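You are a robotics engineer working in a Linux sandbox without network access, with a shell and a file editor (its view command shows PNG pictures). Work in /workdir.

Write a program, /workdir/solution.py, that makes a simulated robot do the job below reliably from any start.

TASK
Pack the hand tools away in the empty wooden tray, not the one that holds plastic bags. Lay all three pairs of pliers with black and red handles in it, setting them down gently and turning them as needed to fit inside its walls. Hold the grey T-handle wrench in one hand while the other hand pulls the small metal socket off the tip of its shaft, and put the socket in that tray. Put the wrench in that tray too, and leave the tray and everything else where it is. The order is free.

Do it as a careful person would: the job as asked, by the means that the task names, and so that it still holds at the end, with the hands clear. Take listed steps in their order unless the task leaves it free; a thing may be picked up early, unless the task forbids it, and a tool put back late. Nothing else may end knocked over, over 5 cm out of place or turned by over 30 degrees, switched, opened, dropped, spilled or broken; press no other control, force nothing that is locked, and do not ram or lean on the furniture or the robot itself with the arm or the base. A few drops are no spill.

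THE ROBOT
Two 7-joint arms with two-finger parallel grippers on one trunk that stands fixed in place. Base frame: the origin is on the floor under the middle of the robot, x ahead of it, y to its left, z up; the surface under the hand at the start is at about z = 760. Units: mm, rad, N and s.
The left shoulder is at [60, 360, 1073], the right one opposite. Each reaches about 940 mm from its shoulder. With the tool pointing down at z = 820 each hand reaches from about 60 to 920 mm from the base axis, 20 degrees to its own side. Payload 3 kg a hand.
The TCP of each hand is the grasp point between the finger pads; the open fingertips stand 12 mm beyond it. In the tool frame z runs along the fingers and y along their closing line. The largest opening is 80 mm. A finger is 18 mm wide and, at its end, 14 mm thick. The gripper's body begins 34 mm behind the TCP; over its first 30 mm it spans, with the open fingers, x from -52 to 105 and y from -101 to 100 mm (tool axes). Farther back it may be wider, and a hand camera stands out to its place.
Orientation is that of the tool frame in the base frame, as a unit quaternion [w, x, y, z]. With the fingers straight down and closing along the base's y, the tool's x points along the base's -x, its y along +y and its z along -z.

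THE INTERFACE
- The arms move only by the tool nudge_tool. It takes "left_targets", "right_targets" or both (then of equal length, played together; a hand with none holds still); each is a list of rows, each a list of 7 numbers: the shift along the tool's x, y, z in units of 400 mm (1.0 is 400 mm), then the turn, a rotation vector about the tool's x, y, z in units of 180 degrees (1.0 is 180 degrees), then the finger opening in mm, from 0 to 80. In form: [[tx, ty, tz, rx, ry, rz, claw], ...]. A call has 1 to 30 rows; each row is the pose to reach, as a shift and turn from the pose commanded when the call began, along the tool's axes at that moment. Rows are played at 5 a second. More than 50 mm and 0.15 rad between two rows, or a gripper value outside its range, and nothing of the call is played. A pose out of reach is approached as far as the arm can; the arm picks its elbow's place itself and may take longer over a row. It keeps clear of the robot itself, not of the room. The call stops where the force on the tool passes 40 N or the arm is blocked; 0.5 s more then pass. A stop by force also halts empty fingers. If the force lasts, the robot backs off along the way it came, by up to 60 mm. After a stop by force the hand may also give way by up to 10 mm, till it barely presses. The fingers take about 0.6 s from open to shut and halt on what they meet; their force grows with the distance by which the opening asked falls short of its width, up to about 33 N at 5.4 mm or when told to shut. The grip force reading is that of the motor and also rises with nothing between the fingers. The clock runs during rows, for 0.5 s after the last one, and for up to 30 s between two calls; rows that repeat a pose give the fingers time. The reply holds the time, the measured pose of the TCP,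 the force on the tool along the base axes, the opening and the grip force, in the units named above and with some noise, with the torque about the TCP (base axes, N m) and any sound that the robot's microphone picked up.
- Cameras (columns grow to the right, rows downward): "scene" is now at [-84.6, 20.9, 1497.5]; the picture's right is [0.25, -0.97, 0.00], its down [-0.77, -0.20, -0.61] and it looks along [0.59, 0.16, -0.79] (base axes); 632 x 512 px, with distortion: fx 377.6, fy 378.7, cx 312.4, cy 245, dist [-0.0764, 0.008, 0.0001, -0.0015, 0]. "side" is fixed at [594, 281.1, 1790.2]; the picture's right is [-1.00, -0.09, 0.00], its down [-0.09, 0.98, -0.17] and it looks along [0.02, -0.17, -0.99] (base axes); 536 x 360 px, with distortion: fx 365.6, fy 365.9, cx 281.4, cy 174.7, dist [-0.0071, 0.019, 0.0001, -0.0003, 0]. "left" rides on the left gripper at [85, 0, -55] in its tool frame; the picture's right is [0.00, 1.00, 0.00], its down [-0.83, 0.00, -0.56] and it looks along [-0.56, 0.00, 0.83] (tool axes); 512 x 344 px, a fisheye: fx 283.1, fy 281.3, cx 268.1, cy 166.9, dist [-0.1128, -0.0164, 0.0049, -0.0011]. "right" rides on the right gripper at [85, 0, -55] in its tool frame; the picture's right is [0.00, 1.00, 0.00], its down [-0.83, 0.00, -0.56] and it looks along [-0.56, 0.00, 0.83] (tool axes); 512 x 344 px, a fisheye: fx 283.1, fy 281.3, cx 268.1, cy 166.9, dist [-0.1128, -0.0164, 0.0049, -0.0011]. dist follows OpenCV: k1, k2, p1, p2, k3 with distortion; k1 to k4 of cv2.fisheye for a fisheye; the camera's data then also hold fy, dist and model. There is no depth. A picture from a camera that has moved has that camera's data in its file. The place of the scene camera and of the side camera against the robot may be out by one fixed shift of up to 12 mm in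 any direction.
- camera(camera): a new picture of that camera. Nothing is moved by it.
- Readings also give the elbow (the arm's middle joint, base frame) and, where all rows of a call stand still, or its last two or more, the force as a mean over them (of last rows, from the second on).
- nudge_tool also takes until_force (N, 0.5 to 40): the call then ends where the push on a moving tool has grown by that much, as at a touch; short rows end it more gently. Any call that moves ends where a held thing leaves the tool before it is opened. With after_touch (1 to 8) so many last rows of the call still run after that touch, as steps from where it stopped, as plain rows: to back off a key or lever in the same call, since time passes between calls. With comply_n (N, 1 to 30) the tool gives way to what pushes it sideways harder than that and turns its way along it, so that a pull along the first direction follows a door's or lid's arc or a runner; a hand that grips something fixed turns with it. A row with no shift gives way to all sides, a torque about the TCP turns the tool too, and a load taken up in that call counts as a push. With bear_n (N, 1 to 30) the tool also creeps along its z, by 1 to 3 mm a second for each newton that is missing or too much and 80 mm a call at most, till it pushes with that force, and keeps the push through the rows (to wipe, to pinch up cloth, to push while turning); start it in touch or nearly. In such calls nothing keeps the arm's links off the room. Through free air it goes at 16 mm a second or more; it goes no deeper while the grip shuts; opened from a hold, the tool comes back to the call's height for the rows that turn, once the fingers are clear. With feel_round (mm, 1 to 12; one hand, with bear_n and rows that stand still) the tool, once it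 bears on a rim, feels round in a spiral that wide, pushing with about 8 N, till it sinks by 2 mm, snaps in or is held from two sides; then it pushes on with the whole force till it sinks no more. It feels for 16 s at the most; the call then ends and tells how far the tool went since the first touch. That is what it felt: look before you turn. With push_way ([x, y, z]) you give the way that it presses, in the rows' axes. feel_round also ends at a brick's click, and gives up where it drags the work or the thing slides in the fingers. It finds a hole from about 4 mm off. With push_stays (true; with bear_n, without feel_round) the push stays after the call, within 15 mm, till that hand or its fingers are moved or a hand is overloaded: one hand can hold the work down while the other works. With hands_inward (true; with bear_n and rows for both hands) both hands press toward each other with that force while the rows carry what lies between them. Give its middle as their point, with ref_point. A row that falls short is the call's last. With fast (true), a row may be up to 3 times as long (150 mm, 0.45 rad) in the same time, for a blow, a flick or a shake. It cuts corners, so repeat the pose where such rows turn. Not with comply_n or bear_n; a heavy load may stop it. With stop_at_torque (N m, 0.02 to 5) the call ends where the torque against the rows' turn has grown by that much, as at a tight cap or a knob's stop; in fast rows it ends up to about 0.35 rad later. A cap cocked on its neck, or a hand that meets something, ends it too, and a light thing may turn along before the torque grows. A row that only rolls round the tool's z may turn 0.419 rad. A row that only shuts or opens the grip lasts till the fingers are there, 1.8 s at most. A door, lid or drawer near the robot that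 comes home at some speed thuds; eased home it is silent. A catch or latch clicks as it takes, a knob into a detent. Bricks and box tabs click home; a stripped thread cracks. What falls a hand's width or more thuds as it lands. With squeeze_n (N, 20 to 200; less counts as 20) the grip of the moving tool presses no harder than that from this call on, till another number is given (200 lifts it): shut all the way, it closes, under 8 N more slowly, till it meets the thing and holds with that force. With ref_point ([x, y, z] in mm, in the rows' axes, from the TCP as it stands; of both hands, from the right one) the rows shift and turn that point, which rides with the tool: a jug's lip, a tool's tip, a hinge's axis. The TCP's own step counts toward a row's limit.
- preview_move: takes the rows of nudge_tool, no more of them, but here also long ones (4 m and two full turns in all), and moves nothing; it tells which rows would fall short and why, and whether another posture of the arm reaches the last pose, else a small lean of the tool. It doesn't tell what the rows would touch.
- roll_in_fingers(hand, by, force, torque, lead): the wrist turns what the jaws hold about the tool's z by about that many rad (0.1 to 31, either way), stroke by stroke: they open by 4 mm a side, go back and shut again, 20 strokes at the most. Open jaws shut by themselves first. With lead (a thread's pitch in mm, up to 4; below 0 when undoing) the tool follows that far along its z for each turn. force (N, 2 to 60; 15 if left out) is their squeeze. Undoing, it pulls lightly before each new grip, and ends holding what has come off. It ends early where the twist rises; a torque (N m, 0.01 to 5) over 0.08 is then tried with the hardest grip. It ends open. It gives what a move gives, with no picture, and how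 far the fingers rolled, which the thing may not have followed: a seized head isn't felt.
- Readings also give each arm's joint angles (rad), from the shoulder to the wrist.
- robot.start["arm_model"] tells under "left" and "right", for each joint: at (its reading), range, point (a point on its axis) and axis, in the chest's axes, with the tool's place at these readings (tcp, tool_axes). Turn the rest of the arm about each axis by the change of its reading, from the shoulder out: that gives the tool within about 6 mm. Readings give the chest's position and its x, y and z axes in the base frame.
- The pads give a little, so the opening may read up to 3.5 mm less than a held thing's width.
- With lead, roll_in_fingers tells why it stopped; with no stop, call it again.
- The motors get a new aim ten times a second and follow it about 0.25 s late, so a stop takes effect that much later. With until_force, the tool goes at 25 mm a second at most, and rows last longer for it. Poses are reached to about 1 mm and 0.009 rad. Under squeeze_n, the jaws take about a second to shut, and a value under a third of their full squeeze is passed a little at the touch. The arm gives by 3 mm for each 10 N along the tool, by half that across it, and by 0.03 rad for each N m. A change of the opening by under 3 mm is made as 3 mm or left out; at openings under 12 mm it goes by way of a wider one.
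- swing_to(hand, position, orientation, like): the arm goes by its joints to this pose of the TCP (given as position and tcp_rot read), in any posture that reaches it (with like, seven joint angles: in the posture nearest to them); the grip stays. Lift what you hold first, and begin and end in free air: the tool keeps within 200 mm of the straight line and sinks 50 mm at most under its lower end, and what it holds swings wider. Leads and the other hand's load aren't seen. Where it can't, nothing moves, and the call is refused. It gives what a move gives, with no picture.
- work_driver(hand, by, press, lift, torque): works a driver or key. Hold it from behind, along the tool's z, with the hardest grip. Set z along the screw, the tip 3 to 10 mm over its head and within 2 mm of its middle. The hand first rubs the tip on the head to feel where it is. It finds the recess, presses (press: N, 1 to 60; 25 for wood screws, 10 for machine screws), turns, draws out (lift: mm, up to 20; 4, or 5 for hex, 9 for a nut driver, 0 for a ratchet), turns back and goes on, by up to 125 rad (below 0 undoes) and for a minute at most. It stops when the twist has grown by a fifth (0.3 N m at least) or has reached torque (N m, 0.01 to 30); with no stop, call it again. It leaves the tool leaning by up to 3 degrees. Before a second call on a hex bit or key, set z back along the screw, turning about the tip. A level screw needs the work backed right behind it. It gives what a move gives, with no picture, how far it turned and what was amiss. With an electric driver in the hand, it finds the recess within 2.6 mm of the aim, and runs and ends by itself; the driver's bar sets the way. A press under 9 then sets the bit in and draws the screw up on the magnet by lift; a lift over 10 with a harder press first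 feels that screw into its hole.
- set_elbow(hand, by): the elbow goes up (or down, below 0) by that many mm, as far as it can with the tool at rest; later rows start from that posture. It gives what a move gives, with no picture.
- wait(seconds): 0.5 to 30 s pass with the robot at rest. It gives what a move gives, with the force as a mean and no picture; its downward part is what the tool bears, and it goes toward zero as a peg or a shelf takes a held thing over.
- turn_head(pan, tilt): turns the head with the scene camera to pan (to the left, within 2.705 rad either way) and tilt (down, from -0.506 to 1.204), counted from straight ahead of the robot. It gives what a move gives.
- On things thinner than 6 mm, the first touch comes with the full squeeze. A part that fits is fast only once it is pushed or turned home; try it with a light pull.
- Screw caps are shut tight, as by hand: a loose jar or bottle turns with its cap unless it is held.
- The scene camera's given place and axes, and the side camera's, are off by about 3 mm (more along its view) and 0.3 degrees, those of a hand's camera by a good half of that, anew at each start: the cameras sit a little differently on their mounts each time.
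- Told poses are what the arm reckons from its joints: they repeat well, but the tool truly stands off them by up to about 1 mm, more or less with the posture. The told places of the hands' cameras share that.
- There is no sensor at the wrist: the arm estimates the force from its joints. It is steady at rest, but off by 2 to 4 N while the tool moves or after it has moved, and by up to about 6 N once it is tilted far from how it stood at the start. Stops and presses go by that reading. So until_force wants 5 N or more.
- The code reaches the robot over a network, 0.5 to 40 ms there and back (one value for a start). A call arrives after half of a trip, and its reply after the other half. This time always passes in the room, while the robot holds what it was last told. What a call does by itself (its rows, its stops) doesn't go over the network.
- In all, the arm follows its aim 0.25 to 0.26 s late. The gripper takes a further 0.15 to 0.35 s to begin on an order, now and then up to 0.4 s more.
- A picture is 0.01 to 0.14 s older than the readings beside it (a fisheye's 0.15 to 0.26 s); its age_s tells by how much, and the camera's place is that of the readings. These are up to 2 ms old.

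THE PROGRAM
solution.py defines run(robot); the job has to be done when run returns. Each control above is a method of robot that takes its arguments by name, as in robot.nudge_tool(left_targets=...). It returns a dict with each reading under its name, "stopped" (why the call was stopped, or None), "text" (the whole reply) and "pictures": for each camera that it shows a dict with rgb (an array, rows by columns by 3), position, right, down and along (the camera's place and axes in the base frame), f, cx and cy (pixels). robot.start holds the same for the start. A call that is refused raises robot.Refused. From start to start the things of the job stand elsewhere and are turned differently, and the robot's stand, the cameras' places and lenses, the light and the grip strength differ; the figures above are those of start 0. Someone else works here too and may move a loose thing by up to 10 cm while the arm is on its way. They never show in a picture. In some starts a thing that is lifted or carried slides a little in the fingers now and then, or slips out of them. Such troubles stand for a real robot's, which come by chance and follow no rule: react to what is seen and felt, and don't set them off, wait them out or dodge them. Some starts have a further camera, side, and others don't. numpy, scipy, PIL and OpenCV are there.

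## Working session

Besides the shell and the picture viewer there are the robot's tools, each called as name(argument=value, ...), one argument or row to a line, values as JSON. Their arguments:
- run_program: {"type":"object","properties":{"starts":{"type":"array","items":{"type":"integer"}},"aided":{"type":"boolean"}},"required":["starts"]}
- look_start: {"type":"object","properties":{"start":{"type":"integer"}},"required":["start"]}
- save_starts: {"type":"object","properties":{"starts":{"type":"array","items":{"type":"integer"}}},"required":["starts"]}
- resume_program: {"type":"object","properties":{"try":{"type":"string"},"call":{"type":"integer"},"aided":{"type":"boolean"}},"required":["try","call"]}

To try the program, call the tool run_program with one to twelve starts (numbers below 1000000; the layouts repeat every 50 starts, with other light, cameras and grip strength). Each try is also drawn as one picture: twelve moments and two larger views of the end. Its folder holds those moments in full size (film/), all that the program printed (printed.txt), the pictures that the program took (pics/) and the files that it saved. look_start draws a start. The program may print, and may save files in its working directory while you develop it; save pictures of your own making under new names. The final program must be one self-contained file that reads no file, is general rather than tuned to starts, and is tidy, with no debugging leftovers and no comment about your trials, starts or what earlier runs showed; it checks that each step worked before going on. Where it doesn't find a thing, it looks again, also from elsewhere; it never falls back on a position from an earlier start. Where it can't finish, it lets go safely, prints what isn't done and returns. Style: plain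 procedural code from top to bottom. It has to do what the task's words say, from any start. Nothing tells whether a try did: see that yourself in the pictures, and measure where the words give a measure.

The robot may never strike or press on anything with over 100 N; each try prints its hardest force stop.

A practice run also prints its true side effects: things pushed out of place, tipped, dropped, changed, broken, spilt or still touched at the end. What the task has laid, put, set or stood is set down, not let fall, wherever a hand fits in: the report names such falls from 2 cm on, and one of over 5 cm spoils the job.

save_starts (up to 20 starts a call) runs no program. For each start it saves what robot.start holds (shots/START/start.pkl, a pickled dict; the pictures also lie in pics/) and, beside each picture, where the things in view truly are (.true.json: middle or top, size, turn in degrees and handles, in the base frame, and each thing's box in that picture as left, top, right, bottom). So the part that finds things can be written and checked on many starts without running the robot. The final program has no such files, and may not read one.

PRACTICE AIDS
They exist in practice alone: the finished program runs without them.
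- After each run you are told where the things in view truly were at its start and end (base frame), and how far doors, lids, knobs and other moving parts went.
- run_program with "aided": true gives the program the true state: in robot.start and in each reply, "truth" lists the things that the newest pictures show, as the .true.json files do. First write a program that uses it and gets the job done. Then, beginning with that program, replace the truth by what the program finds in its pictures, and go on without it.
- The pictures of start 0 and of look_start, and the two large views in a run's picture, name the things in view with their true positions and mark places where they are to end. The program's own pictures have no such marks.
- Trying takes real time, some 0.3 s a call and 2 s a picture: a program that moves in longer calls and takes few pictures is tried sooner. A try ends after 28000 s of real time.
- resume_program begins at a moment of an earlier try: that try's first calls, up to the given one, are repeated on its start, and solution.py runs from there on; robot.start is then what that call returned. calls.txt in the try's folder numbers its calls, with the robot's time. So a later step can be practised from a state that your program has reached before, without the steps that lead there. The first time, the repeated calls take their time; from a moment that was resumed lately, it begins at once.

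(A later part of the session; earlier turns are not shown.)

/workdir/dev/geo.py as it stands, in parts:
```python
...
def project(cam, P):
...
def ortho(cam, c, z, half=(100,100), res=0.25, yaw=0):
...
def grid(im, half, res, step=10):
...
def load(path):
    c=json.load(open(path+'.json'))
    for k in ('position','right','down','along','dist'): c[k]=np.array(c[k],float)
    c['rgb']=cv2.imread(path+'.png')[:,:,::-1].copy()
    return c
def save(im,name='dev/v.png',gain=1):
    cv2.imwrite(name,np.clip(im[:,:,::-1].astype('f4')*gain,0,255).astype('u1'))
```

View /workdir/dev/v.png

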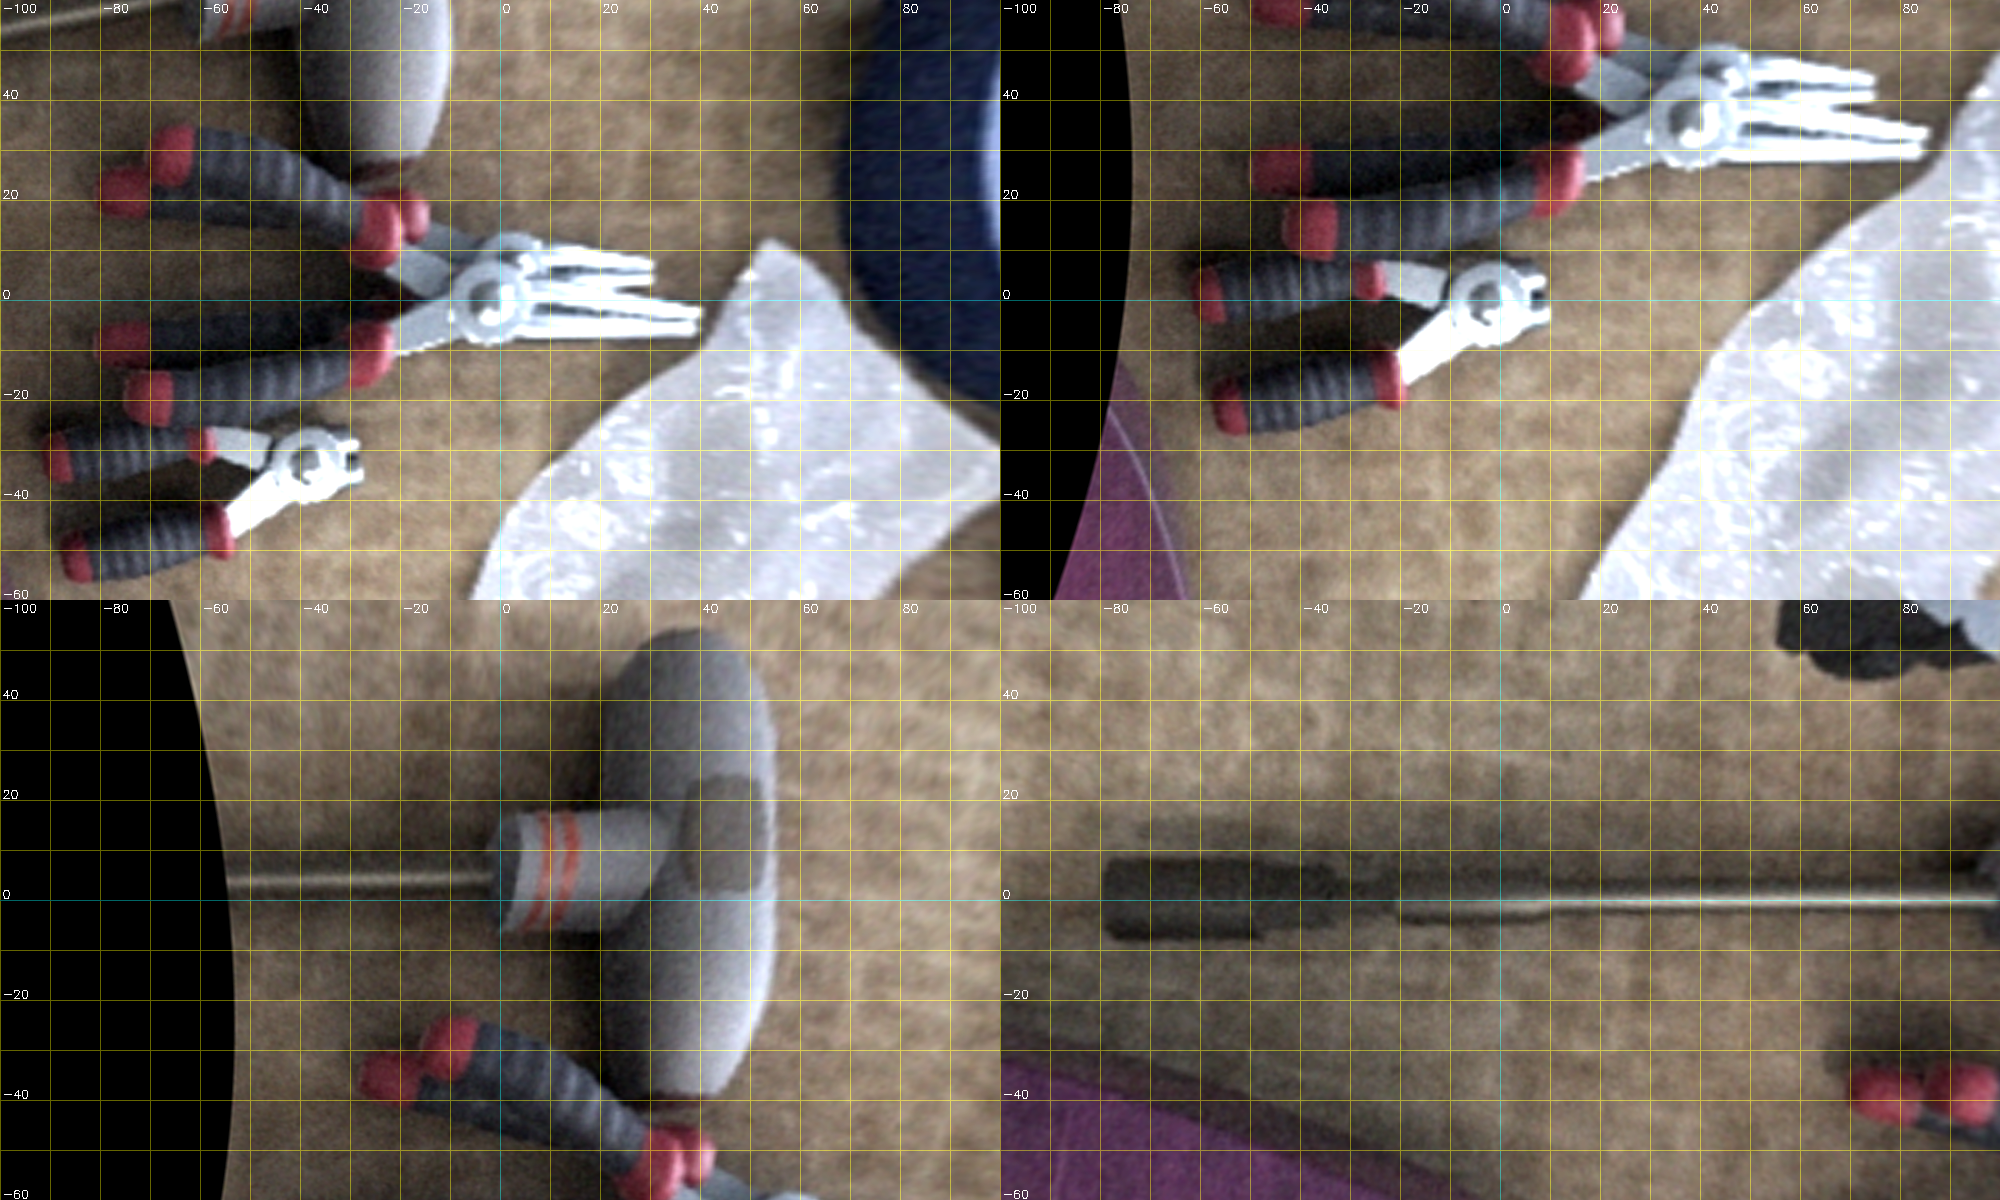

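```bash
cd /workdir; cat > dev/base.py <<'E'
import numpy as np, pickle
from scipy.spatial.transform import Rotation as Rot
ST={}
def pose(h):
    r=ST['r']; w,x,y,z = r[h+'_tcp_rot']
    return np.array(r[h+'_position'],float), Rot.from_quat([x,y,z,w]).as_matrix()
def down(yaw, tilt=0):
    return (Rot.from_euler('z', yaw, degrees=True)*Rot.from_euler('y',180,degrees=True)*Rot.from_euler('y',tilt,degrees=True)).as_matrix()
def move(h, p, R, gap, step=40, **kw):
    robot=ST['robot']
    p0,R0 = pose(h)
    d = R0.T@(np.array(p)-p0); rv = Rot.from_matrix(R0.T@R).as_rotvec()
    n = int(max(1,np.ceil(np.linalg.norm(d)/step),np.ceil(np.linalg.norm(rv)/0.13)))
    rows=[[*(d*k/n/400),*(rv*k/n/np.pi),gap] for k in range(1,n+1)]
    rows=[[float(v) for v in r] for r in rows]
    r=ST['r']=robot.nudge_tool(**{h+'_targets':rows},**kw)
    print('move',h,np.round(p),'->',r[h+'_position'],'F',r[h+'_contact_force'],'gap',r[h+'_finger_gap'],r[h+'_gripper_force'],r['stopped'],r['time_s'])
    return r
def shot(c):
    return ST['robot'].camera(camera=c)
def begin(robot):
    ST['robot']=robot; ST['r']=robot.start
E
cat dev/base.py > solution.py; cat >> solution.py <<'E'
def run(robot):
    begin(robot)
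    move('right',[560,-120,1050],down(0),80)
    # left camera looks along -y
    R=down(-90,-56)
    print(R)
    move('left',[560,200,1100],down(-90,0),80)
    move('left',[560,90,1110],R,80)
    shot('left')
    move('right',[560,-150,1050],down(90),80); shot('left')
    move('right',[560,-150,1050],down(90),30); move('right',[560,-150,1050],down(90),30); shot('left')
    move('right',[560,-150,1050],down(0),30)
    move('right',[560,-150,1050],down(-90),30);shot('left')
    move('right',[560,-150,1050],down(-90),0);move('right',[560,-150,1050],down(-90),0);shot('left'); shot('right')
    move('right',[560,-150,1050],down(-90),80);move('right',[560,-150,1050],down(-90),80);shot('left')
    shot('scene')
E
```

```text
(no output)
```

run_program(
  starts=[7],
  aided=true,
)

```text
start 7: the program ran to its end; ended at 22 s after 20 calls; force stops 0; side effects: none; picture: runs/005_start7/film.png
truly, at the start (base frame, mm): long-nose pliers middle [744.0, -90.0, 782.0], turned -5.0 degrees; large wooden tray top [810.0, 250.0, 764.0], turned -12.0 degrees; flat-nose pliers middle [745.0, -79.0, 767.0], turned 0.0 degrees; small end pliers middle [707.0, -124.0, 767.0], turned 11.0 degrees; t-handle wrench middle [661.0, -17.0, 772.0], turned -80.0 degrees; large wooden tray middle [810.0, 250.0, 785.0], turned -12.0 degrees; bridge volume shaft middle [413.0, -168.0, 813.0], turned to 0.0 degrees (shut 0.0, open 300.0); buffing pad middle [510.0, 230.0, 775.0], turned -80.0 degrees; electric guitar middle [485.0, -507.0, 812.0], turned -118.0 degrees; wax tin lid middle [390.0, 220.0, 780.0], turned -90.0 degrees; wax tin middle [390.0, 220.0, 771.0], turned -90.0 degrees; fretboard balm tin lid middle [510.0, 120.0, 780.0], turned -90.0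 degrees; fretboard balm tin middle [510.0, 120.0, 771.0], turned -90.0 degrees; nut socket middle [551.0, -38.0, 769.0], turned -80.0 degrees; waxing pad middle [380.0, 120.0, 775.0], turned -80.0 degrees; small end pliers handle middle [698.0, -112.0, 767.0], turned to 0.0 degrees (shut 0.0, open 32.0)
truly, at the end (base frame, mm): long-nose pliers middle [744.0, -90.0, 782.0], turned -5.0 degrees; large wooden tray top [810.0, 250.0, 764.0], turned -12.0 degrees; flat-nose pliers middle [745.0, -79.0, 767.0], turned 0.0 degrees; small end pliers middle [707.0, -124.0, 767.0], turned 11.0 degrees; t-handle wrench middle [661.0, -17.0, 772.0], turned -80.0 degrees; large wooden tray middle [810.0, 250.0, 785.0], turned -12.0 degrees; pickup switch middle [396.0, -234.0, 821.0], turned to -0.0 degrees (shut -20.0, open 20.0); nut socket middle [551.0, -38.0, 769.0], turned -80.0 degrees; electric guitar middle [485.0, -507.0, 812.0], turned -118.0 degrees; small end pliers handle middle [698.0, -112.0, 767.0], turned to 0.0 degrees (shut 0.0, open 32.0); long-nose pliers handle middle [727.0, -63.0, 782.0], turned to -0.0 degrees (shut 0.0, open 32.0); fretboard balm tin lid middle [510.0, 120.0, 780.0], turned -90.0 degrees; flat-nose pliers handle middle [728.0, -59.0, 767.0], turned to 0.0 degrees (shut 0.0, open 32.0); fretboard balm tin middle [510.0, 120.0, 771.0], turned -90.0 degrees; guitar pick middle [434.0, 22.0, 761.0], turned -10.0 degrees; buffing pad middle [510.0, 230.0, 775.0], turned -80.0 degrees
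truly, parts that move: bridge volume shaft turns from 0 (shut) to 300 (open) degrees: 0 at the start, 0 to 0 on the way, 0 at the end; small end pliers handle turns from 0 (shut) to 32 (open) degrees: 0 at the start, 0 to 0 on the way, 0 at the end; long-nose pliers handle turns from 0 (shut) to 32 (open) degrees: -0 at the start, -0 to -0 on the way, -0 at the end; flat-nose pliers handle turns from 0 (shut) to 32 (open) degrees: 0 at the start, 0 to 0 on the way, 0 at the end; pickup switch turns from -20 (shut) to 20 (open) degrees: -0 at the start, -0 to -0 on the way, -0 at the end
move right [ 560 -120 1050] -> [560.2, -119.2, 1049.8] F [0.4, -0.7, 0.5] gap 79.9 0.1 None 1.4
[[-8.32667268e-17  1.00000000e+00  1.66533454e-16]
 [ 5.59192903e-01  1.38777878e-16 -8.29037573e-01]
 [-8.29037573e-01  0.00000000e+00 -5.59192903e-01]]
move left [ 560  200 1100] -> [560.5, 200.4, 1099.7] F [-0.2, 0.2, 0.0] gap 79.9 0.1 None 4.5
move left [ 560   90 1110] -> [560.2, 89.7, 1110.9] F [3.0, 0.1, 0.0] gap 79.9 0.1 None 6.6
move right [ 560 -150 1050] -> [559.7, -150.1, 1049.9] F [0.2, 0.3, -0.2] gap 79.9 0.1 None 9.9
move right [ 560 -150 1050] -> [559.9, -150.4, 1050.8] F [-0.3, 0.4, -0.7] gap 30.4 0.0 None 11.2
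move right [ 560 -150 1050] -> [559.7, -149.5, 1049.8] F [-0.1, 0.0, -0.4] gap 30.4 0.1 None 11.9
move right [ 560 -150 1050] -> [560.7, -150.2, 1049.9] F [0.4, 0.7, -0.7] gap 30.4 0.2 None 15.1
move right [ 560 -150 1050] -> [559.6, -150.1, 1050.0] F [0.7, -0.1, -0.3] gap 30.4 0.1 None 18.2
move right [ 560 -150 1050] -> [559.8, -150.1, 1049.8] F [0.7, -0.2, -0.5] gap 0.0 33.1 None 19.5
move right [ 560 -150 1050] -> [559.8, -150.1, 1049.8] F [0.7, -0.2, -0.5] gap 0.0 32.4 None 20.2
move right [ 560 -150 1050] -> [561.3, -149.6, 1050.3] F [0.2, -0.1, 0.2] gap 79.9 0.1 None 21.6
move right [ 560 -150 1050] -> [559.1, -149.4, 1049.8] F [1.3, -0.6, -0.1] gap 79.9 0.0 None 22.3
```

```bash
cd /workdir; ls runs/005_start7/pics/*png; cat >> dev/geo.py <<'E'
def plane(cam, o, ex, ey, half, res):
    a = np.arange(-half[0], half[0], res); b = np.arange(half[1], -half[1], -res)
    A, B = np.meshgrid(a, b)
    P = np.array(o,float)+A[...,None]*np.array(ex,float)+B[...,None]*np.array(ey,float)
    u, v, ok = project(cam, P)
    im = cv2.remap(cam['rgb'], u.astype('f4'), v.astype('f4'), cv2.INTER_CUBIC)
    im[~ok] = 0
    return im
E
python3 -c "
import sys; sys.path.insert(0,'dev')
from geo import *
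import glob
fs=sorted(glob.glob('runs/005_start7/pics/*_left.png'))[1:]
cs=[load(f[:-4]) for f in fs]
H=(130,80)
ims=[]
for i,y in [(0,-119.2),(1,-150.1),(2,-149.5),(4,-150)]:
    im=plane(cs[i],(560,y,1050+60),(-1,0,0),(0,0,1),H,0.28)
    ims.append(grid(im,H,0.28))
save(np.vstack([np.hstack(ims[:2]),np.hstack(ims[2:])]),gain=1.2)
"
```

```text
runs/005_start7/pics/000_left.png
runs/005_start7/pics/000_right.png
runs/005_start7/pics/000_scene.png
runs/005_start7/pics/000_side.png
runs/005_start7/pics/005_left.png
runs/005_start7/pics/007_left.png
runs/005_start7/pics/011_left.png
runs/005_start7/pics/015_left.png
runs/005_start7/pics/018_left.png
runs/005_start7/pics/019_right.png
runs/005_start7/pics/022_left.png
runs/005_start7/pics/023_scene.png
```

View /workdir/dev/v.png

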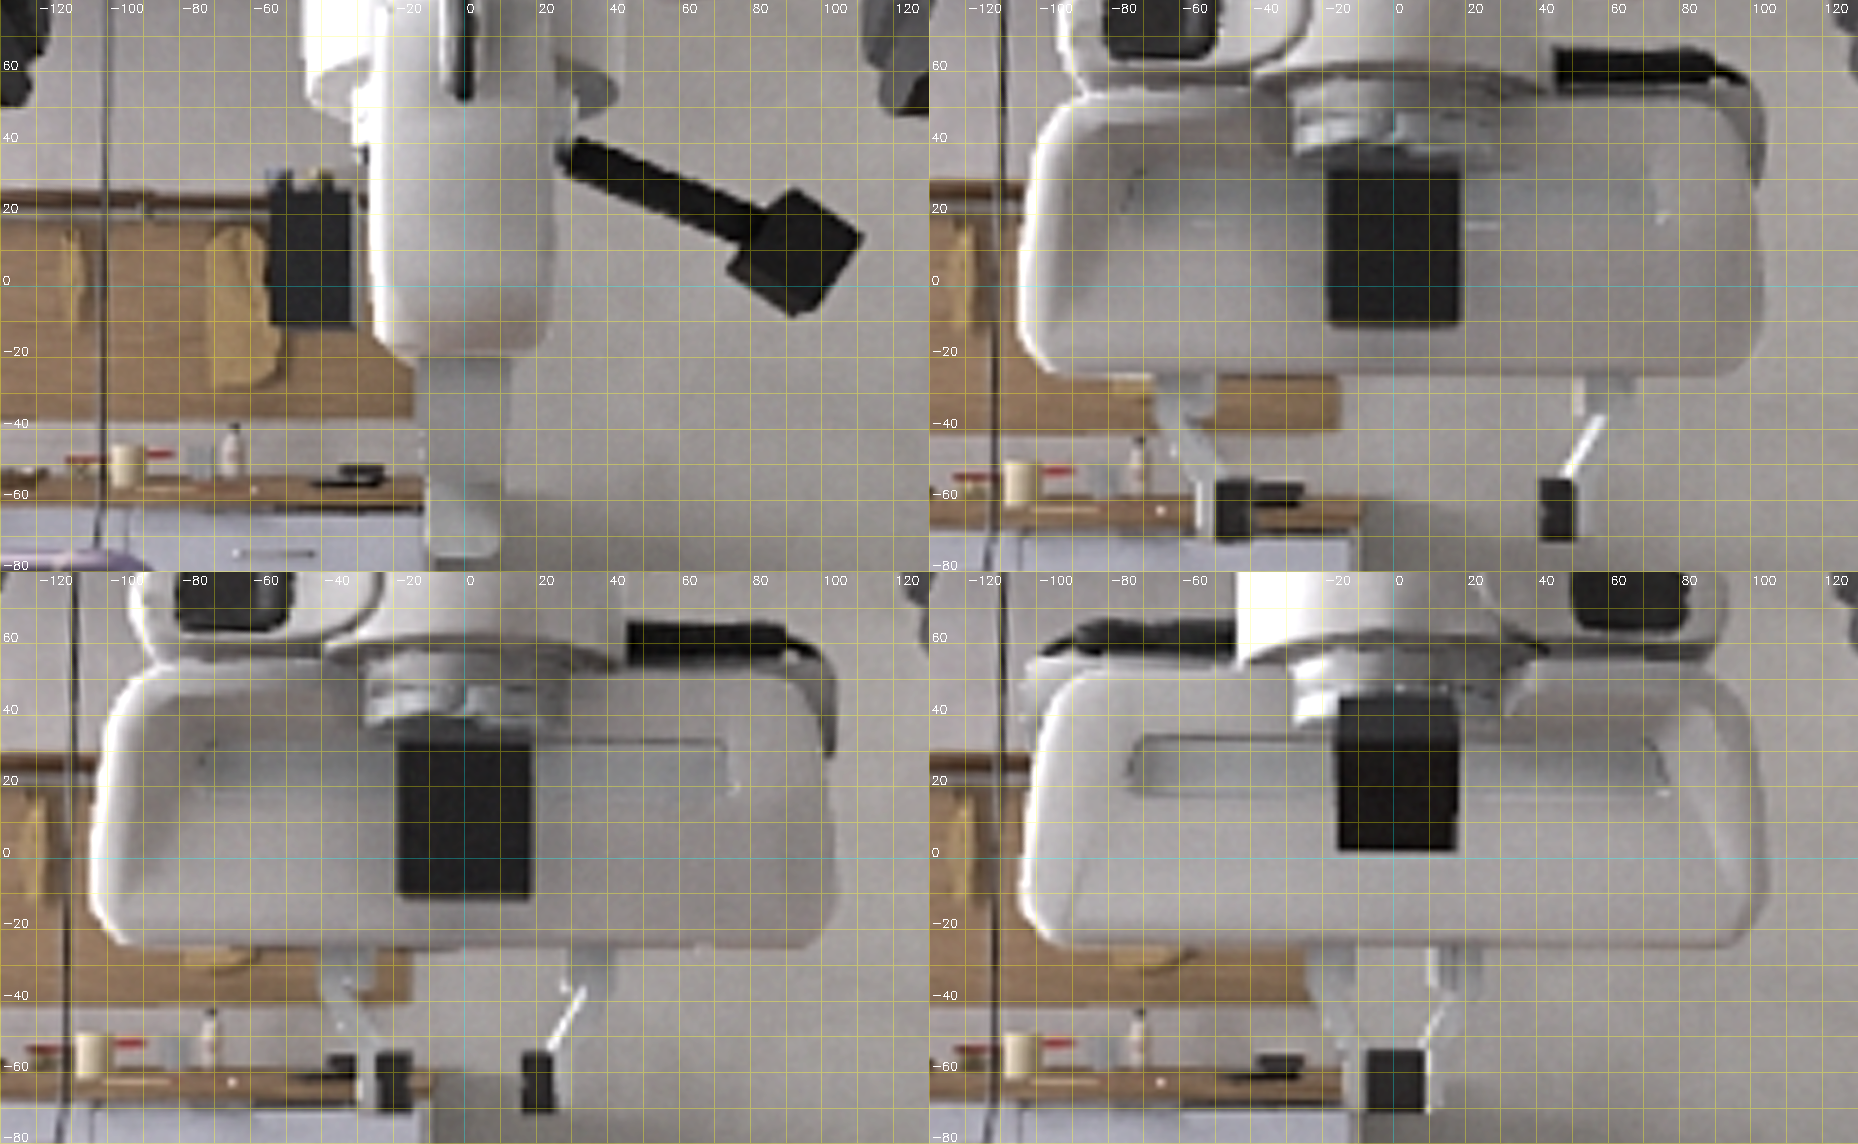

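```bash
cd /workdir
cat dev/base.py > solution.py; cat >> solution.py <<'E'
def truth(c, names=None):
    r=shot(c); T={}
    for t in r['truth']:
        if any(k in t['name'] for k in ('pliers','wrench','socket')):
            T[t['name']]=t
            if names and any(t['name'].startswith(n) for n in names): print('   ',t['name'],t['centre'],t.get('yaw'),t.get('tilt'),t.get('foot_top_z'),t.get('pivot'),t.get('now'),t.get('axis'))
    return T
def u(a): return np.array([np.cos(np.radians(a)),np.sin(np.radians(a)),0])
def run(robot):
    begin(robot)
    # wrench neck
    ax=u(10); neck=np.array([661,33,774.])+ax*48
    move('right',neck+[0,0,90],down(10),36); truth('right',['t-h','nut'])
    move('right',neck,down(10),36,step=20)
    move('right',neck,down(10),0); truth('right',['t-h','nut'])
    move('right',neck+[0,0,80],down(10),0,step=15); truth('right',['t-h','nut']); truth('scene',['t-h','nut'])
    hold=np.array([640,-30,860.]); yaw=-60
    move('right',hold,down(yaw+0),0,step=20)
    truth('scene',['t-h','nut'])
    sock=hold-u(yaw)*160
    move('left',sock+[0,0,150],down(yaw),40)
    move('left',sock+[0,0,70],down(yaw),40)
    truth('left',['t-h','nut'])
    move('left',sock+[0,0,0],down(yaw),40,step=20)
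    truth('left',['t-h','nut']); shot('scene'); shot('side')
    move('left',sock+[0,0,0],down(yaw),0)
    truth('left',['t-h','nut'])
    for k in range(1,8):
        r=move('left',sock-u(yaw)*4*k,down(yaw),0,step=2); print(r['right_contact_force'],r['right_position'], r['text'][-200:] if k==1 else '', [x for x in r if 'sound' in x])
    truth('left',['t-h','nut'])
    move('left',sock-u(yaw)*70,down(yaw),0,step=20); truth('left',['t-h','nut']); truth('right',['t-h'])
    spot=np.array([721,330,778.])
    move('left',[721,330,860],down(0),0,step=25); truth('left',['nut'])
    move('left',spot+[0,0,10],down(0),0,step=20)
    move('left',spot-[0,0,8],down(0),0,step=2,until_force=6); truth('left',['nut'])
    p,_=pose('left')
    move('left',p,down(0),30); move('left',p+[0,0,80],down(0),30); truth('left',['nut'])
    move('left',[500,400,1050],down(0),80)
    put=np.array([700,110,774.])
    move('right',put+[0,0,80],down(10),0,step=25); move('right',put+[0,0,8],down(10),0,step=20)
    move('right',put-[0,0,8],down(10),0,step=2,until_force=6); p,_=pose('right')
    move('right',p,down(10),40); move('right',p+[0,0,90],down(10),60); truth('right',['t-h'])
    for name,x,gap,dest in (('long-nose pliers',-30,60,(720,380)),('flat-nose pliers',-35,56,(760,380)),('small end pliers',-28,42,(700,450))):
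        move('right',[730,-30,880],down(0),80); T=truth('right',[name])
        pv=np.array(T[name+' handle']['pivot']); yaw=T[name]['yaw']
        g=pv+u(yaw)*x+[0,0,7]
        move('right',g+[0,0,70],down(yaw),gap); shot('right')
        move('right',g,down(yaw),gap,step=15); move('right',g,down(yaw),0); truth('right',[name])
        move('right',g+[0,0,70],down(yaw),0,step=15); truth('right',[name])
        move('right',[600,0,860],down(yaw+90),0,step=40); truth('right',[name])
        d={'l':[600,200,0],'f':[690,230,0],'s':[560,110,0]}[name[0]]
        move('right',np.array(d)+[0,0,860],down(90),0,step=30)
        move('right',np.array(d)+[0,0,785],down(90),0,step=20)
        move('right',np.array(d)+[0,0,768],down(90),0,step=2,until_force=6); p,_=pose('right')
        move('right',p,down(90),gap); move('right',p+[0,0,80],down(90),80); truth('right',[name])
        move('right',p+[0,0,120],down(45),80)
E
```

```text
(no output)
```

run_program(
  starts=[0],
  aided=true,
)

```text
start 0: the program crashed; ended at 75 s after 77 calls; force stops 1, the hardest at 46 N; side effects: pliers flat is still touched; pliers flat jaw is still touched; picture: runs/006_start0/film.png
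truly, at the start (base frame, mm): long-nose pliers middle [744.0, -40.0, 782.0], turned -5.0 degrees; large wooden tray top [721.0, 388.0, 764.0], turned 85.0 degrees; flat-nose pliers middle [745.0, -29.0, 767.0], turned 0.0 degrees; small end pliers middle [707.0, -74.0, 767.0], turned 11.0 degrees; t-handle wrench middle [661.0, 33.0, 772.0], turned -80.0 degrees; large wooden tray middle [721.0, 388.0, 785.0], turned 85.0 degrees; small end pliers handle middle [698.0, -62.0, 767.0], turned to 0.0 degrees (shut 0.0, open 32.0); long-nose pliers handle middle [727.0, -13.0, 782.0], turned to -0.0 degrees (shut 0.0, open 32.0); buffing pad middle [510.0, 280.0, 775.0], turned -80.0 degrees; flat-nose pliers handle middle [728.0, -9.0, 767.0], turned to 0.0 degrees (shut 0.0, open 32.0); empty plastic bag middle [803.0, -117.0, 764.0], its own corners [[837.0, -13.0, 766.0], [713.0, -174.0, 766.0], [776.0, -220.0, 760.0], [895.0, -68.0, 769.0]], 91% lying open; electric guitar middle [485.0, -457.0, 812.0], turned -118.0 degrees; wax tin lid middle [390.0, 270.0, 780.0], turned -90.0 degrees; drill direction switch middle [847.0, -430.0, 928.0], slid to -4.0 (shut -4.0, open 4.0); neck volume shaft middle [416.0, -157.0, 815.0], turned to 0.0 degrees (shut 0.0, open 300.0); rag middle [805.0, -259.0, 769.0], its own corners [[825.0, -288.0, 774.0], [753.0, -224.0, 773.0], [819.0, -318.0, 782.0], [870.0, -239.0, 761.0]], 40% lying open
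truly, at the end (base frame, mm): long-nose pliers middle [617.0, 171.0, 767.0], turned 93.0 degrees; large wooden tray top [721.0, 387.0, 764.0], turned 85.0 degrees; flat-nose pliers middle [675.0, 178.0, 845.0], turned 89.0 degrees; small end pliers middle [709.0, -66.0, 767.0], turned 12.0 degrees; t-handle wrench middle [653.0, 103.0, 770.0], turned -80.0 degrees; large wooden tray middle [721.0, 387.0, 785.0], turned 85.0 degrees; flat-nose pliers handle middle [654.0, 162.0, 845.0], turned to -0.0 degrees (shut 0.0, open 32.0); long-nose pliers handle middle [592.0, 150.0, 767.0], turned to 0.0 degrees (shut 0.0, open 32.0); fretboard balm tin lid middle [510.0, 170.0, 780.0], turned -90.0 degrees; fretboard balm tin middle [510.0, 170.0, 771.0], turned -90.0 degrees; nut socket middle [726.0, 330.0, 773.0], turned -90.0 degrees; buffing pad middle [510.0, 280.0, 775.0], turned -80.0 degrees; small end pliers handle middle [699.0, -54.0, 767.0], turned to 0.0 degrees (shut 0.0, open 32.0); guitar pick middle [434.0, 72.0, 761.0], turned -10.0 degrees; waxing pad middle [380.0, 170.0, 775.0], turned -80.0 degrees; wax tin lid middle [390.0, 270.0, 780.0], turned -90.0 degrees
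truly, parts that move: small end pliers handle turns from 0 (shut) to 32 (open) degrees: 0 at the start, 0 to 0 on the way, 0 at the end; long-nose pliers handle turns from 0 (shut) to 32 (open) degrees: -0 at the start, -0 to -0 on the way, 0 at the end; flat-nose pliers handle turns from 0 (shut) to 32 (open) degrees: 0 at the start, 0 to 0.9 on the way, -0 at the end; drill direction switch slides from -4 (shut) to 4 (open) mm: -4 at the start, -4 to -4 on the way, -4 at the end; neck volume shaft turns from 0 (shut) to 300 (open) degrees: 0 at the start, 0 to 0 on the way, 0 at the end; bridge volume shaft turns from 0 (shut) to 300 (open) degrees: 0 at the start, 0 to 0 on the way, 0 at the end
 [605.0, 183.0, 767.0] 0.0 [0.0, 0.0, -1.0]
move right [600. 200. 900.] -> [599.8, 200.8, 899.7] F [1.7, 1.7, 0.3] gap 79.9 0.0 None 61.5
move right [730 -30 880] -> [730.8, -29.7, 879.4] F [0.5, 1.5, 0.9] gap 79.9 0.1 None 63.4
    flat-nose pliers [745.0, -28.0, 767.0] -1.0 0 [760.0, 775.0] None None None
    flat-nose pliers handle [729.0, -7.0, 767.0] None None None [774.0, -21.0, 767.0] 0.9 [0.0, 0.0, -1.0]
move right [739. -20. 844.] -> [738.8, -21.1, 844.6] F [0.6, 0.8, 1.3] gap 55.9 0.1 None 64.6
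move right [739. -20. 774.] -> [739.3, -19.6, 780.6] F [-3.3, 0.0, 14.6] gap 56.4 1.2 None 66.1
move right [739. -20. 774.] -> [742.0, -19.8, 780.9] F [-2.4, 0.2, 22.8] gap 39.1 33.1 None 67.7
    flat-nose pliers [746.0, -28.0, 767.0] -1.0 0 [760.0, 775.0] None None None
    flat-nose pliers handle [730.0, -8.0, 767.0] None None None [775.0, -21.0, 767.0] -0.0 [0.0, 0.01, -1.0]
move right [739. -20. 844.] -> [736.1, -22.3, 829.9] F [0.8, 0.6, -2.7] gap 39.1 32.8 None 69.2
    flat-nose pliers [740.0, -31.0, 816.0] -1.0 1 [808.0, 824.0] None None None
    flat-nose pliers handle [724.0, -10.0, 816.0] None None None [769.0, -23.0, 816.0] -0.0 [-0.01, 0.02, -1.0]
move right [600   0 860] -> [600.5, -0.3, 860.1] F [0.9, 1.7, -0.8] gap 39.1 32.8 None 72.3
    flat-nose pliers [608.0, 3.0, 846.0] 88.0 1 [839.0, 854.0] None None None
    flat-nose pliers handle [588.0, -13.0, 846.0] None None None [602.0, 32.0, 847.0] -0.0 [-0.01, 0.0, -1.0]
move right [690 230 860] -> [666.0, 174.4, 859.8] F [0.0, 0.9, -0.1] gap 39.4 33.2 None 74.5
move right [690 230 785] -> [666.4, 174.7, 858.7] F [0.1, 1.1, 0.0] gap 39.4 32.9 None 75.3
Traceback (most recent call last):
  File "solution.py", line 76, in run
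    move('right',np.array(d)+[0,0,768],down(90),0,step=2,until_force=6); p,_=pose('right')
    ~~~~^^^^^^^^^^^^^^^^^^^^^^^^^^^^^^^^^^^^^^^^^^^^^^^^^^^^^^^^^^^^^^^
  File "solution.py", line 16, in move
    r=ST['r']=robot.nudge_tool(**{h+'_targets':rows},**kw)
              ~~~~~~~~~~~~~~~~^^^^^^^^^^^^^^^^^^^^^^^^^^^^
Refused: the rows must be a list of 1 to 30 entries
```

```bash
cd /workdir; cut -c1-170 runs/006_start0/printed.txt | sed -n 1,95p | sed 's/None//g; s/  */ /g'
```

```text
move right [708. 41. 864.] -> [708.3, 41.7, 864.2] F [0.0, 0.6, 0.9] gap 36.0 0.0 2.1
 t-handle wrench [661.0, 33.0, 772.0] -80.0 92 [755.0, 788.0] 
 nut socket [551.0, 12.0, 769.0] -80.0 92 [760.0, 777.0] 
move right [708. 41. 774.] -> [708.5, 40.9, 774.6] F [-0.2, 0.9, 2.6] gap 36.0 0.0 3.7
move right [708. 41. 774.] -> [708.2, 41.7, 773.6] F [0.6, 0.2, 2.0] gap 21.1 33.2 4.9
 t-handle wrench [661.0, 34.0, 772.0] -80.0 92 [755.0, 788.0] 
 nut socket [550.0, 13.0, 769.0] -80.0 92 [760.0, 777.0] 
move right [708. 41. 854.] -> [708.5, 41.1, 853.2] F [-0.1, 0.9, -1.8] gap 21.1 32.9 6.7
 t-handle wrench [661.0, 34.0, 851.0] -80.0 91 [835.0, 868.0] 
 nut socket [550.0, 13.0, 849.0] -80.0 91 [840.0, 858.0] 
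 t-handle wrench [661.0, 34.0, 851.0] -80.0 91 [835.0, 868.0] 
 nut socket [550.0, 13.0, 849.0] -80.0 91 [840.0, 858.0] 
move right [640. -30. 860.] -> [639.8, -30.2, 860.3] F [-0.3, 2.9, -0.6] gap 21.1 33.0 9.2
 t-handle wrench [617.0, 11.0, 858.0] -150.0 92 [842.0, 875.0] 
 nut socket [559.0, 108.0, 856.0] -150.0 92 [847.0, 864.0] 
move left [ 560. 109. 1010.] -> [560.2, 108.5, 1010.3] F [0.0, 0.5, 0.7] gap 40.1 0.0 11.8
move left [560. 109. 930.] -> [559.6, 108.0, 929.9] F [-1.2, 1.1, 1.4] gap 40.1 0.1 12.9
 t-handle wrench [617.0, 12.0, 859.0] -150.0 92 [842.0, 875.0] 
 nut socket [560.0, 109.0, 856.0] -150.0 92 [847.0, 864.0] 
move left [560. 109. 860.] -> [559.9, 108.6, 859.4] F [-1.0, 0.5, 2.4] gap 40.1 0.1 14.2
 t-handle wrench [617.0, 11.0, 859.0] -150.0 92 [842.0, 875.0] 
 nut socket [560.0, 108.0, 856.0] -150.0 92 [847.0, 864.0] 
move left [560. 109. 860.] -> [559.9, 108.9, 860.5] F [-1.2, 0.7, 2.7] gap 15.6 33.1 15.5
 t-handle wrench [617.0, 11.0, 859.0] -150.0 92 [842.0, 875.0] 
 nut socket [560.0, 108.0, 856.0] -150.0 92 [847.0, 864.0] 
move left [558. 112. 860.] -> [558.6, 110.7, 860.6] F [1.5, -3.1, 2.8] gap 15.6 33.0 16.4
[-0.8, 2.2, -0.8] [639.0, -28.3, 860.9] 81.9]
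left joints allow a turn about the tool's z of: [3.665, -1.745]
chest position: [0.0, -0.0, 1073.0]
chest axes: [[1.0, 0.0, 0.0], [0.0, 1.0, 0.0], [0.0, 0.0, 1.0]]
head pan, tilt: [0.258, 0.915] []
move left [556. 115. 860.] -> [556.6, 114.0, 860.2] F [4.5, -9.5, 2.3] gap 15.6 33.0 17.6
[-2.9, 7.6, -0.7] [637.1, -25.0, 860.7] []
move left [554. 119. 860.] -> [554.8, 116.8, 861.0] F [8.2, -15.4, 1.1] gap 15.6 32.9 18.7
[-7.2, 13.0, -0.5] [635.3, -21.9, 860.9] []
move left [552. 122. 860.] -> [549.9, 127.8, 858.0] F [-1.2, -0.4, 1.4] gap 15.6 33.3 20.0
[-0.5, 0.7, -1.2] [640.1, -30.5, 860.7] []
move left [550. 126. 860.] -> [550.1, 125.5, 859.9] F [-2.8, 1.3, 0.7] gap 15.6 32.8 20.9
[-0.4, 0.3, -1.1] [640.1, -30.3, 860.8] []
move left [548. 129. 860.] -> [547.7, 129.8, 859.6] F [-2.0, 0.6, 0.6] gap 15.6 32.5 22.0
[-0.4, 0.3, -1.0] [640.1, -30.4, 860.7] []
move left [546. 133. 860.] -> [546.1, 132.4, 860.8] F [-3.0, 0.2, 0.6] gap 15.6 32.9 23.0
[-0.4, -0.4, -1.9] [640.0, -30.3, 860.8] []
 t-handle wrench [617.0, 12.0, 859.0] -150.0 92 [842.0, 875.0] 
 nut socket [546.0, 132.0, 856.0] -150.0 91 [847.0, 865.0] 
move left [525. 169. 860.] -> [525.0, 169.1, 859.3] F [1.2, -0.3, 1.3] gap 15.6 33.3 24.1
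 t-handle wrench [617.0, 11.0, 859.0] -150.0 92 [842.0, 875.0] 
 nut socket [525.0, 168.0, 855.0] -150.0 92 [846.0, 863.0] 
 t-handle wrench [617.0, 11.0, 859.0] -150.0 92 [842.0, 875.0] 
move left [721 330 860] -> [720.6, 330.7, 859.1] F [-0.2, 1.7, 2.0] gap 15.6 33.1 26.8
 nut socket [721.0, 330.0, 854.0] -89.0 91 [846.0, 863.0] 
move left [721. 330. 788.] -> [725.1, 330.1, 822.0] F [-2.3, 0.2, 6.4] gap 15.6 32.9 stopped in row 4 (left hand): the force on the tool passed its limit at 46 N (the rea
move left [721. 330. 770.] -> [725.1, 329.8, 822.0] F [-1.0, 0.5, 3.3] gap 15.6 33.0 stopped in row 3 (left hand): the force on the tool changed by as much as was asked; 
 nut socket [725.0, 329.0, 817.0] -90.0 92 [808.0, 826.0] 
move left [725. 330. 822.] -> [724.6, 330.3, 822.6] F [-2.6, 0.8, 4.3] gap 29.5 0.0 30.6
move left [725. 330. 902.] -> [724.9, 329.6, 901.2] F [-0.7, -0.7, 1.4] gap 29.5 0.0 31.6
 nut socket [726.0, 330.0, 773.0] -90.0 90 [764.0, 781.0] 
move left [ 500 400 1050] -> [499.9, 400.7, 1048.4] F [0.0, -0.9, -0.2] gap 79.9 0.0 33.5
move right [700. 110. 854.] -> [699.3, 110.2, 854.7] F [-0.4, -1.5, 0.0] gap 21.1 33.3 36.0
move right [700. 110. 782.] -> [700.2, 109.9, 781.8] F [1.5, 1.7, 0.1] gap 21.1 32.8 37.5
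move right [700. 110. 766.] -> [700.2, 110.8, 772.9] F [-0.9, 1.4, 2.3] gap 21.1 33.2 stopped in row 7 (right hand): the force on the tool changed by as much as was asked
move right [700. 111. 773.] -> [700.4, 110.9, 772.9] F [-1.2, 1.5, 1.4] gap 40.1 0.1 40.7
move right [700. 111. 863.] -> [700.3, 110.8, 862.3] F [0.0, 1.5, 0.7] gap 60.0 0.1 41.8
 t-handle wrench [653.0, 103.0, 770.0] -80.0 93 [751.0, 788.0] 
move right [730 -30 880] -> [728.8, -30.2, 881.3] F [0.7, 0.8, 1.4] gap 79.9 0.0 43.1
 long-nose pliers [744.0, -41.0, 782.0] -3.0 0 [775.0, 789.0] 
 long-nose pliers handle [727.0, -14.0, 782.0] [758.0, -30.0, 782.0] 0.0 [0.0, 0.0, -1.0]
move right [728. -28. 859.] -> [728.4, -28.8, 858.5] F [0.9, 1.2, 0.9] gap 60.0 0.1 44.4
move right [728. -28. 789.] -> [728.1, -27.9, 789.6] F [-0.4, 1.6, 1.0] gap 60.0 0.1 45.9
move right [728. -28. 789.] -> [727.9, -28.2, 788.0] F [0.5, 0.3, 2.4] gap 13.2 32.6 47.5
 long-nose pliers [700.0, -39.0, 783.0] 0.0 26 [766.0, 799.0] 
 long-nose pliers handle [681.0, -15.0, 771.0] [713.0, -28.0, 777.0] -0.0 [-0.02, -0.44, -0.9]
move right [728. -28. 859.] -> [727.9, -29.6, 859.7] F [1.5, 0.3, -2.1] gap 13.2 32.9 49.0
 long-nose pliers [700.0, -40.0, 854.0] 0.0 26 [838.0, 870.0] 
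 long-nose pliers handle [681.0, -16.0, 843.0] [713.0, -29.0, 849.0] -0.0 [-0.02, -0.43, -0.9]
move right [600 0 860] -> [600.4, 0.3, 860.8] F [1.8, 1.0, -0.4] gap 13.2 33.1 52.1
 long-nose pliers [610.0, -28.0, 855.0] 89.0 25 [839.0, 871.0] 
 long-nose pliers handle [586.0, -47.0, 844.0] [600.0, -15.0, 850.0] -0.0 [0.43, -0.02, -0.9]
move right [600 200 860] -> [599.2, 199.5, 858.8] F [-0.1, -0.4, 0.4] gap 13.2 32.7 54.1
move right [600 200 785] -> [599.5, 201.4, 785.2] F [0.7, 2.2, 0.8] gap 13.0 32.5 55.4
move right [600 200 768] -> [599.8, 200.3, 779.5] F [0.2, 1.1, 1.5] gap 13.0 33.2 stopped in row 6 (right hand): the force on the tool changed by as much as was asked; th
move right [600. 200. 780.] -> [599.9, 200.7, 779.0] F [0.7, 0.6, 1.1] gap 60.2 0.0 58.4
move right [600. 200. 860.] -> [599.8, 199.9, 859.4] F [0.1, 0.3, 0.5] gap 79.9 0.0 59.5
 long-nose pliers [617.0, 171.0, 767.0] 93.0 0 [760.0, 775.0] 
 long-nose pliers handle [592.0, 150.0, 767.0] [605.0, 183.0, 767.0] 0.0 [0.0, 0.0, -1.0]
move right [600. 200. 900.] -> [599.8, 200.8, 899.7] F [1.7, 1.7, 0.3] gap 79.9 0.0 61.5
move right [730 -30 880] -> [730.8, -29.7, 879.4] F [0.5, 1.5, 0.9] gap 79.9 0.1 63.4
 flat-nose pliers [745.0, -28.0, 767.0] -1.0 0 [760.0, 775.0] 
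 flat-nose pliers handle [729.0, -7.0, 767.0] [774.0, -21.0, 767.0] 0.9 [0.0, 0.0, -1.0]
move right [739. -20. 844.] -> [738.8, -21.1, 844.6] F [0.6, 0.8, 1.3] gap 55.9 0.1 64.6
move right [739. -20. 774.] -> [739.3, -19.6, 780.6] F [-3.3, 0.0, 14.6] gap 56.4 1.2 66.1
move right [739. -20. 774.] -> [742.0, -19.8, 780.9] F [-2.4, 0.2, 22.8] gap 39.1 33.1 67.7
 flat-nose pliers [746.0, -28.0, 767.0] -1.0 0 [760.0, 775.0] 
 flat-nose pliers handle [730.0, -8.0, 767.0] [775.0, -21.0, 767.0] -0.0 [0.0, 0.01, -1.0]
move right [739. -20. 844.] -> [736.1, -22.3, 829.9] F [0.8, 0.6, -2.7] gap 39.1 32.8 69.2
```

View /workdir/runs/006_start0/film.png

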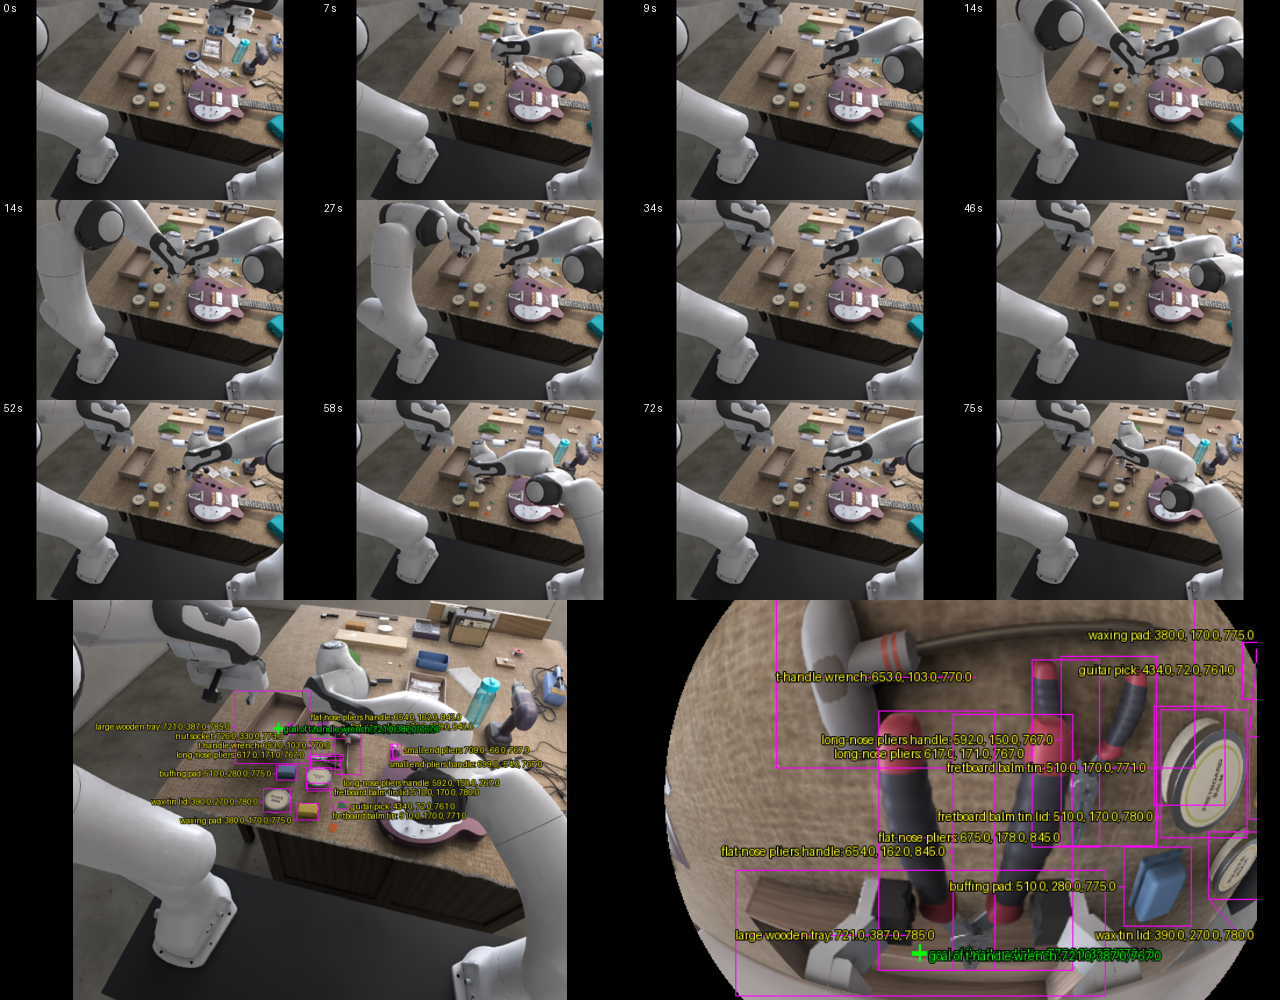

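```bash
cd /workdir; ls runs/006_start0/pics/*png | xargs -n1 basename | tr '\n' ' '; grep -n camera runs/006_start0/calls.txt | tail -12 | tr '\n' ';'
```

```text
000_left.png 000_right.png 000_scene.png 000_side.png 002_right.png 005_right.png 008_right.png 009_scene.png 011_scene.png 014_left.png 017_left.png 018_scene.png 019_side.png 021_left.png 030_left.png 032_left.png 033_right.png 036_left.png 039_left.png 042_left.png 051_right.png 053_right.png 055_right.png 059_right.png 061_right.png 064_right.png 071_right.png 074_right.png 077_right.png 080_right.png 082_right.png 085_right.png 45:45 41.8 s camera;47:47 43.1 s camera;49:49 44.4 s camera;52:52 47.5 s camera;54:54 49.0 s camera;56:56 52.1 s camera;62:62 59.5 s camera;65:65 63.4 s camera;67:67 64.6 s camera;70:70 67.7 s camera;72:72 69.2 s camera;74:74 72.3 s camera;
```

```bash
cd /workdir; python3 -c "
import sys; sys.path.insert(0,'dev')
from geo import *
L=lambda n: load('runs/006_start0/pics/'+n)
H=(100,50)
a=grid(ortho(L('071_right'),(605,183),769,H,0.2,93),H,0.2)
b=grid(ortho(L('077_right'),(774,-21),769,H,0.2,-1),H,0.2)
d=grid(ortho(L('051_right'),(653,103),772,H,0.2,10),H,0.2)
e=grid(ortho(L('042_left'),(726,330),773,H,0.2,0),H,0.2)
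save(np.vstack([np.hstack([a,b]),np.hstack([d,e])]),gain=1.6)
"
```

```text
(no output)
```

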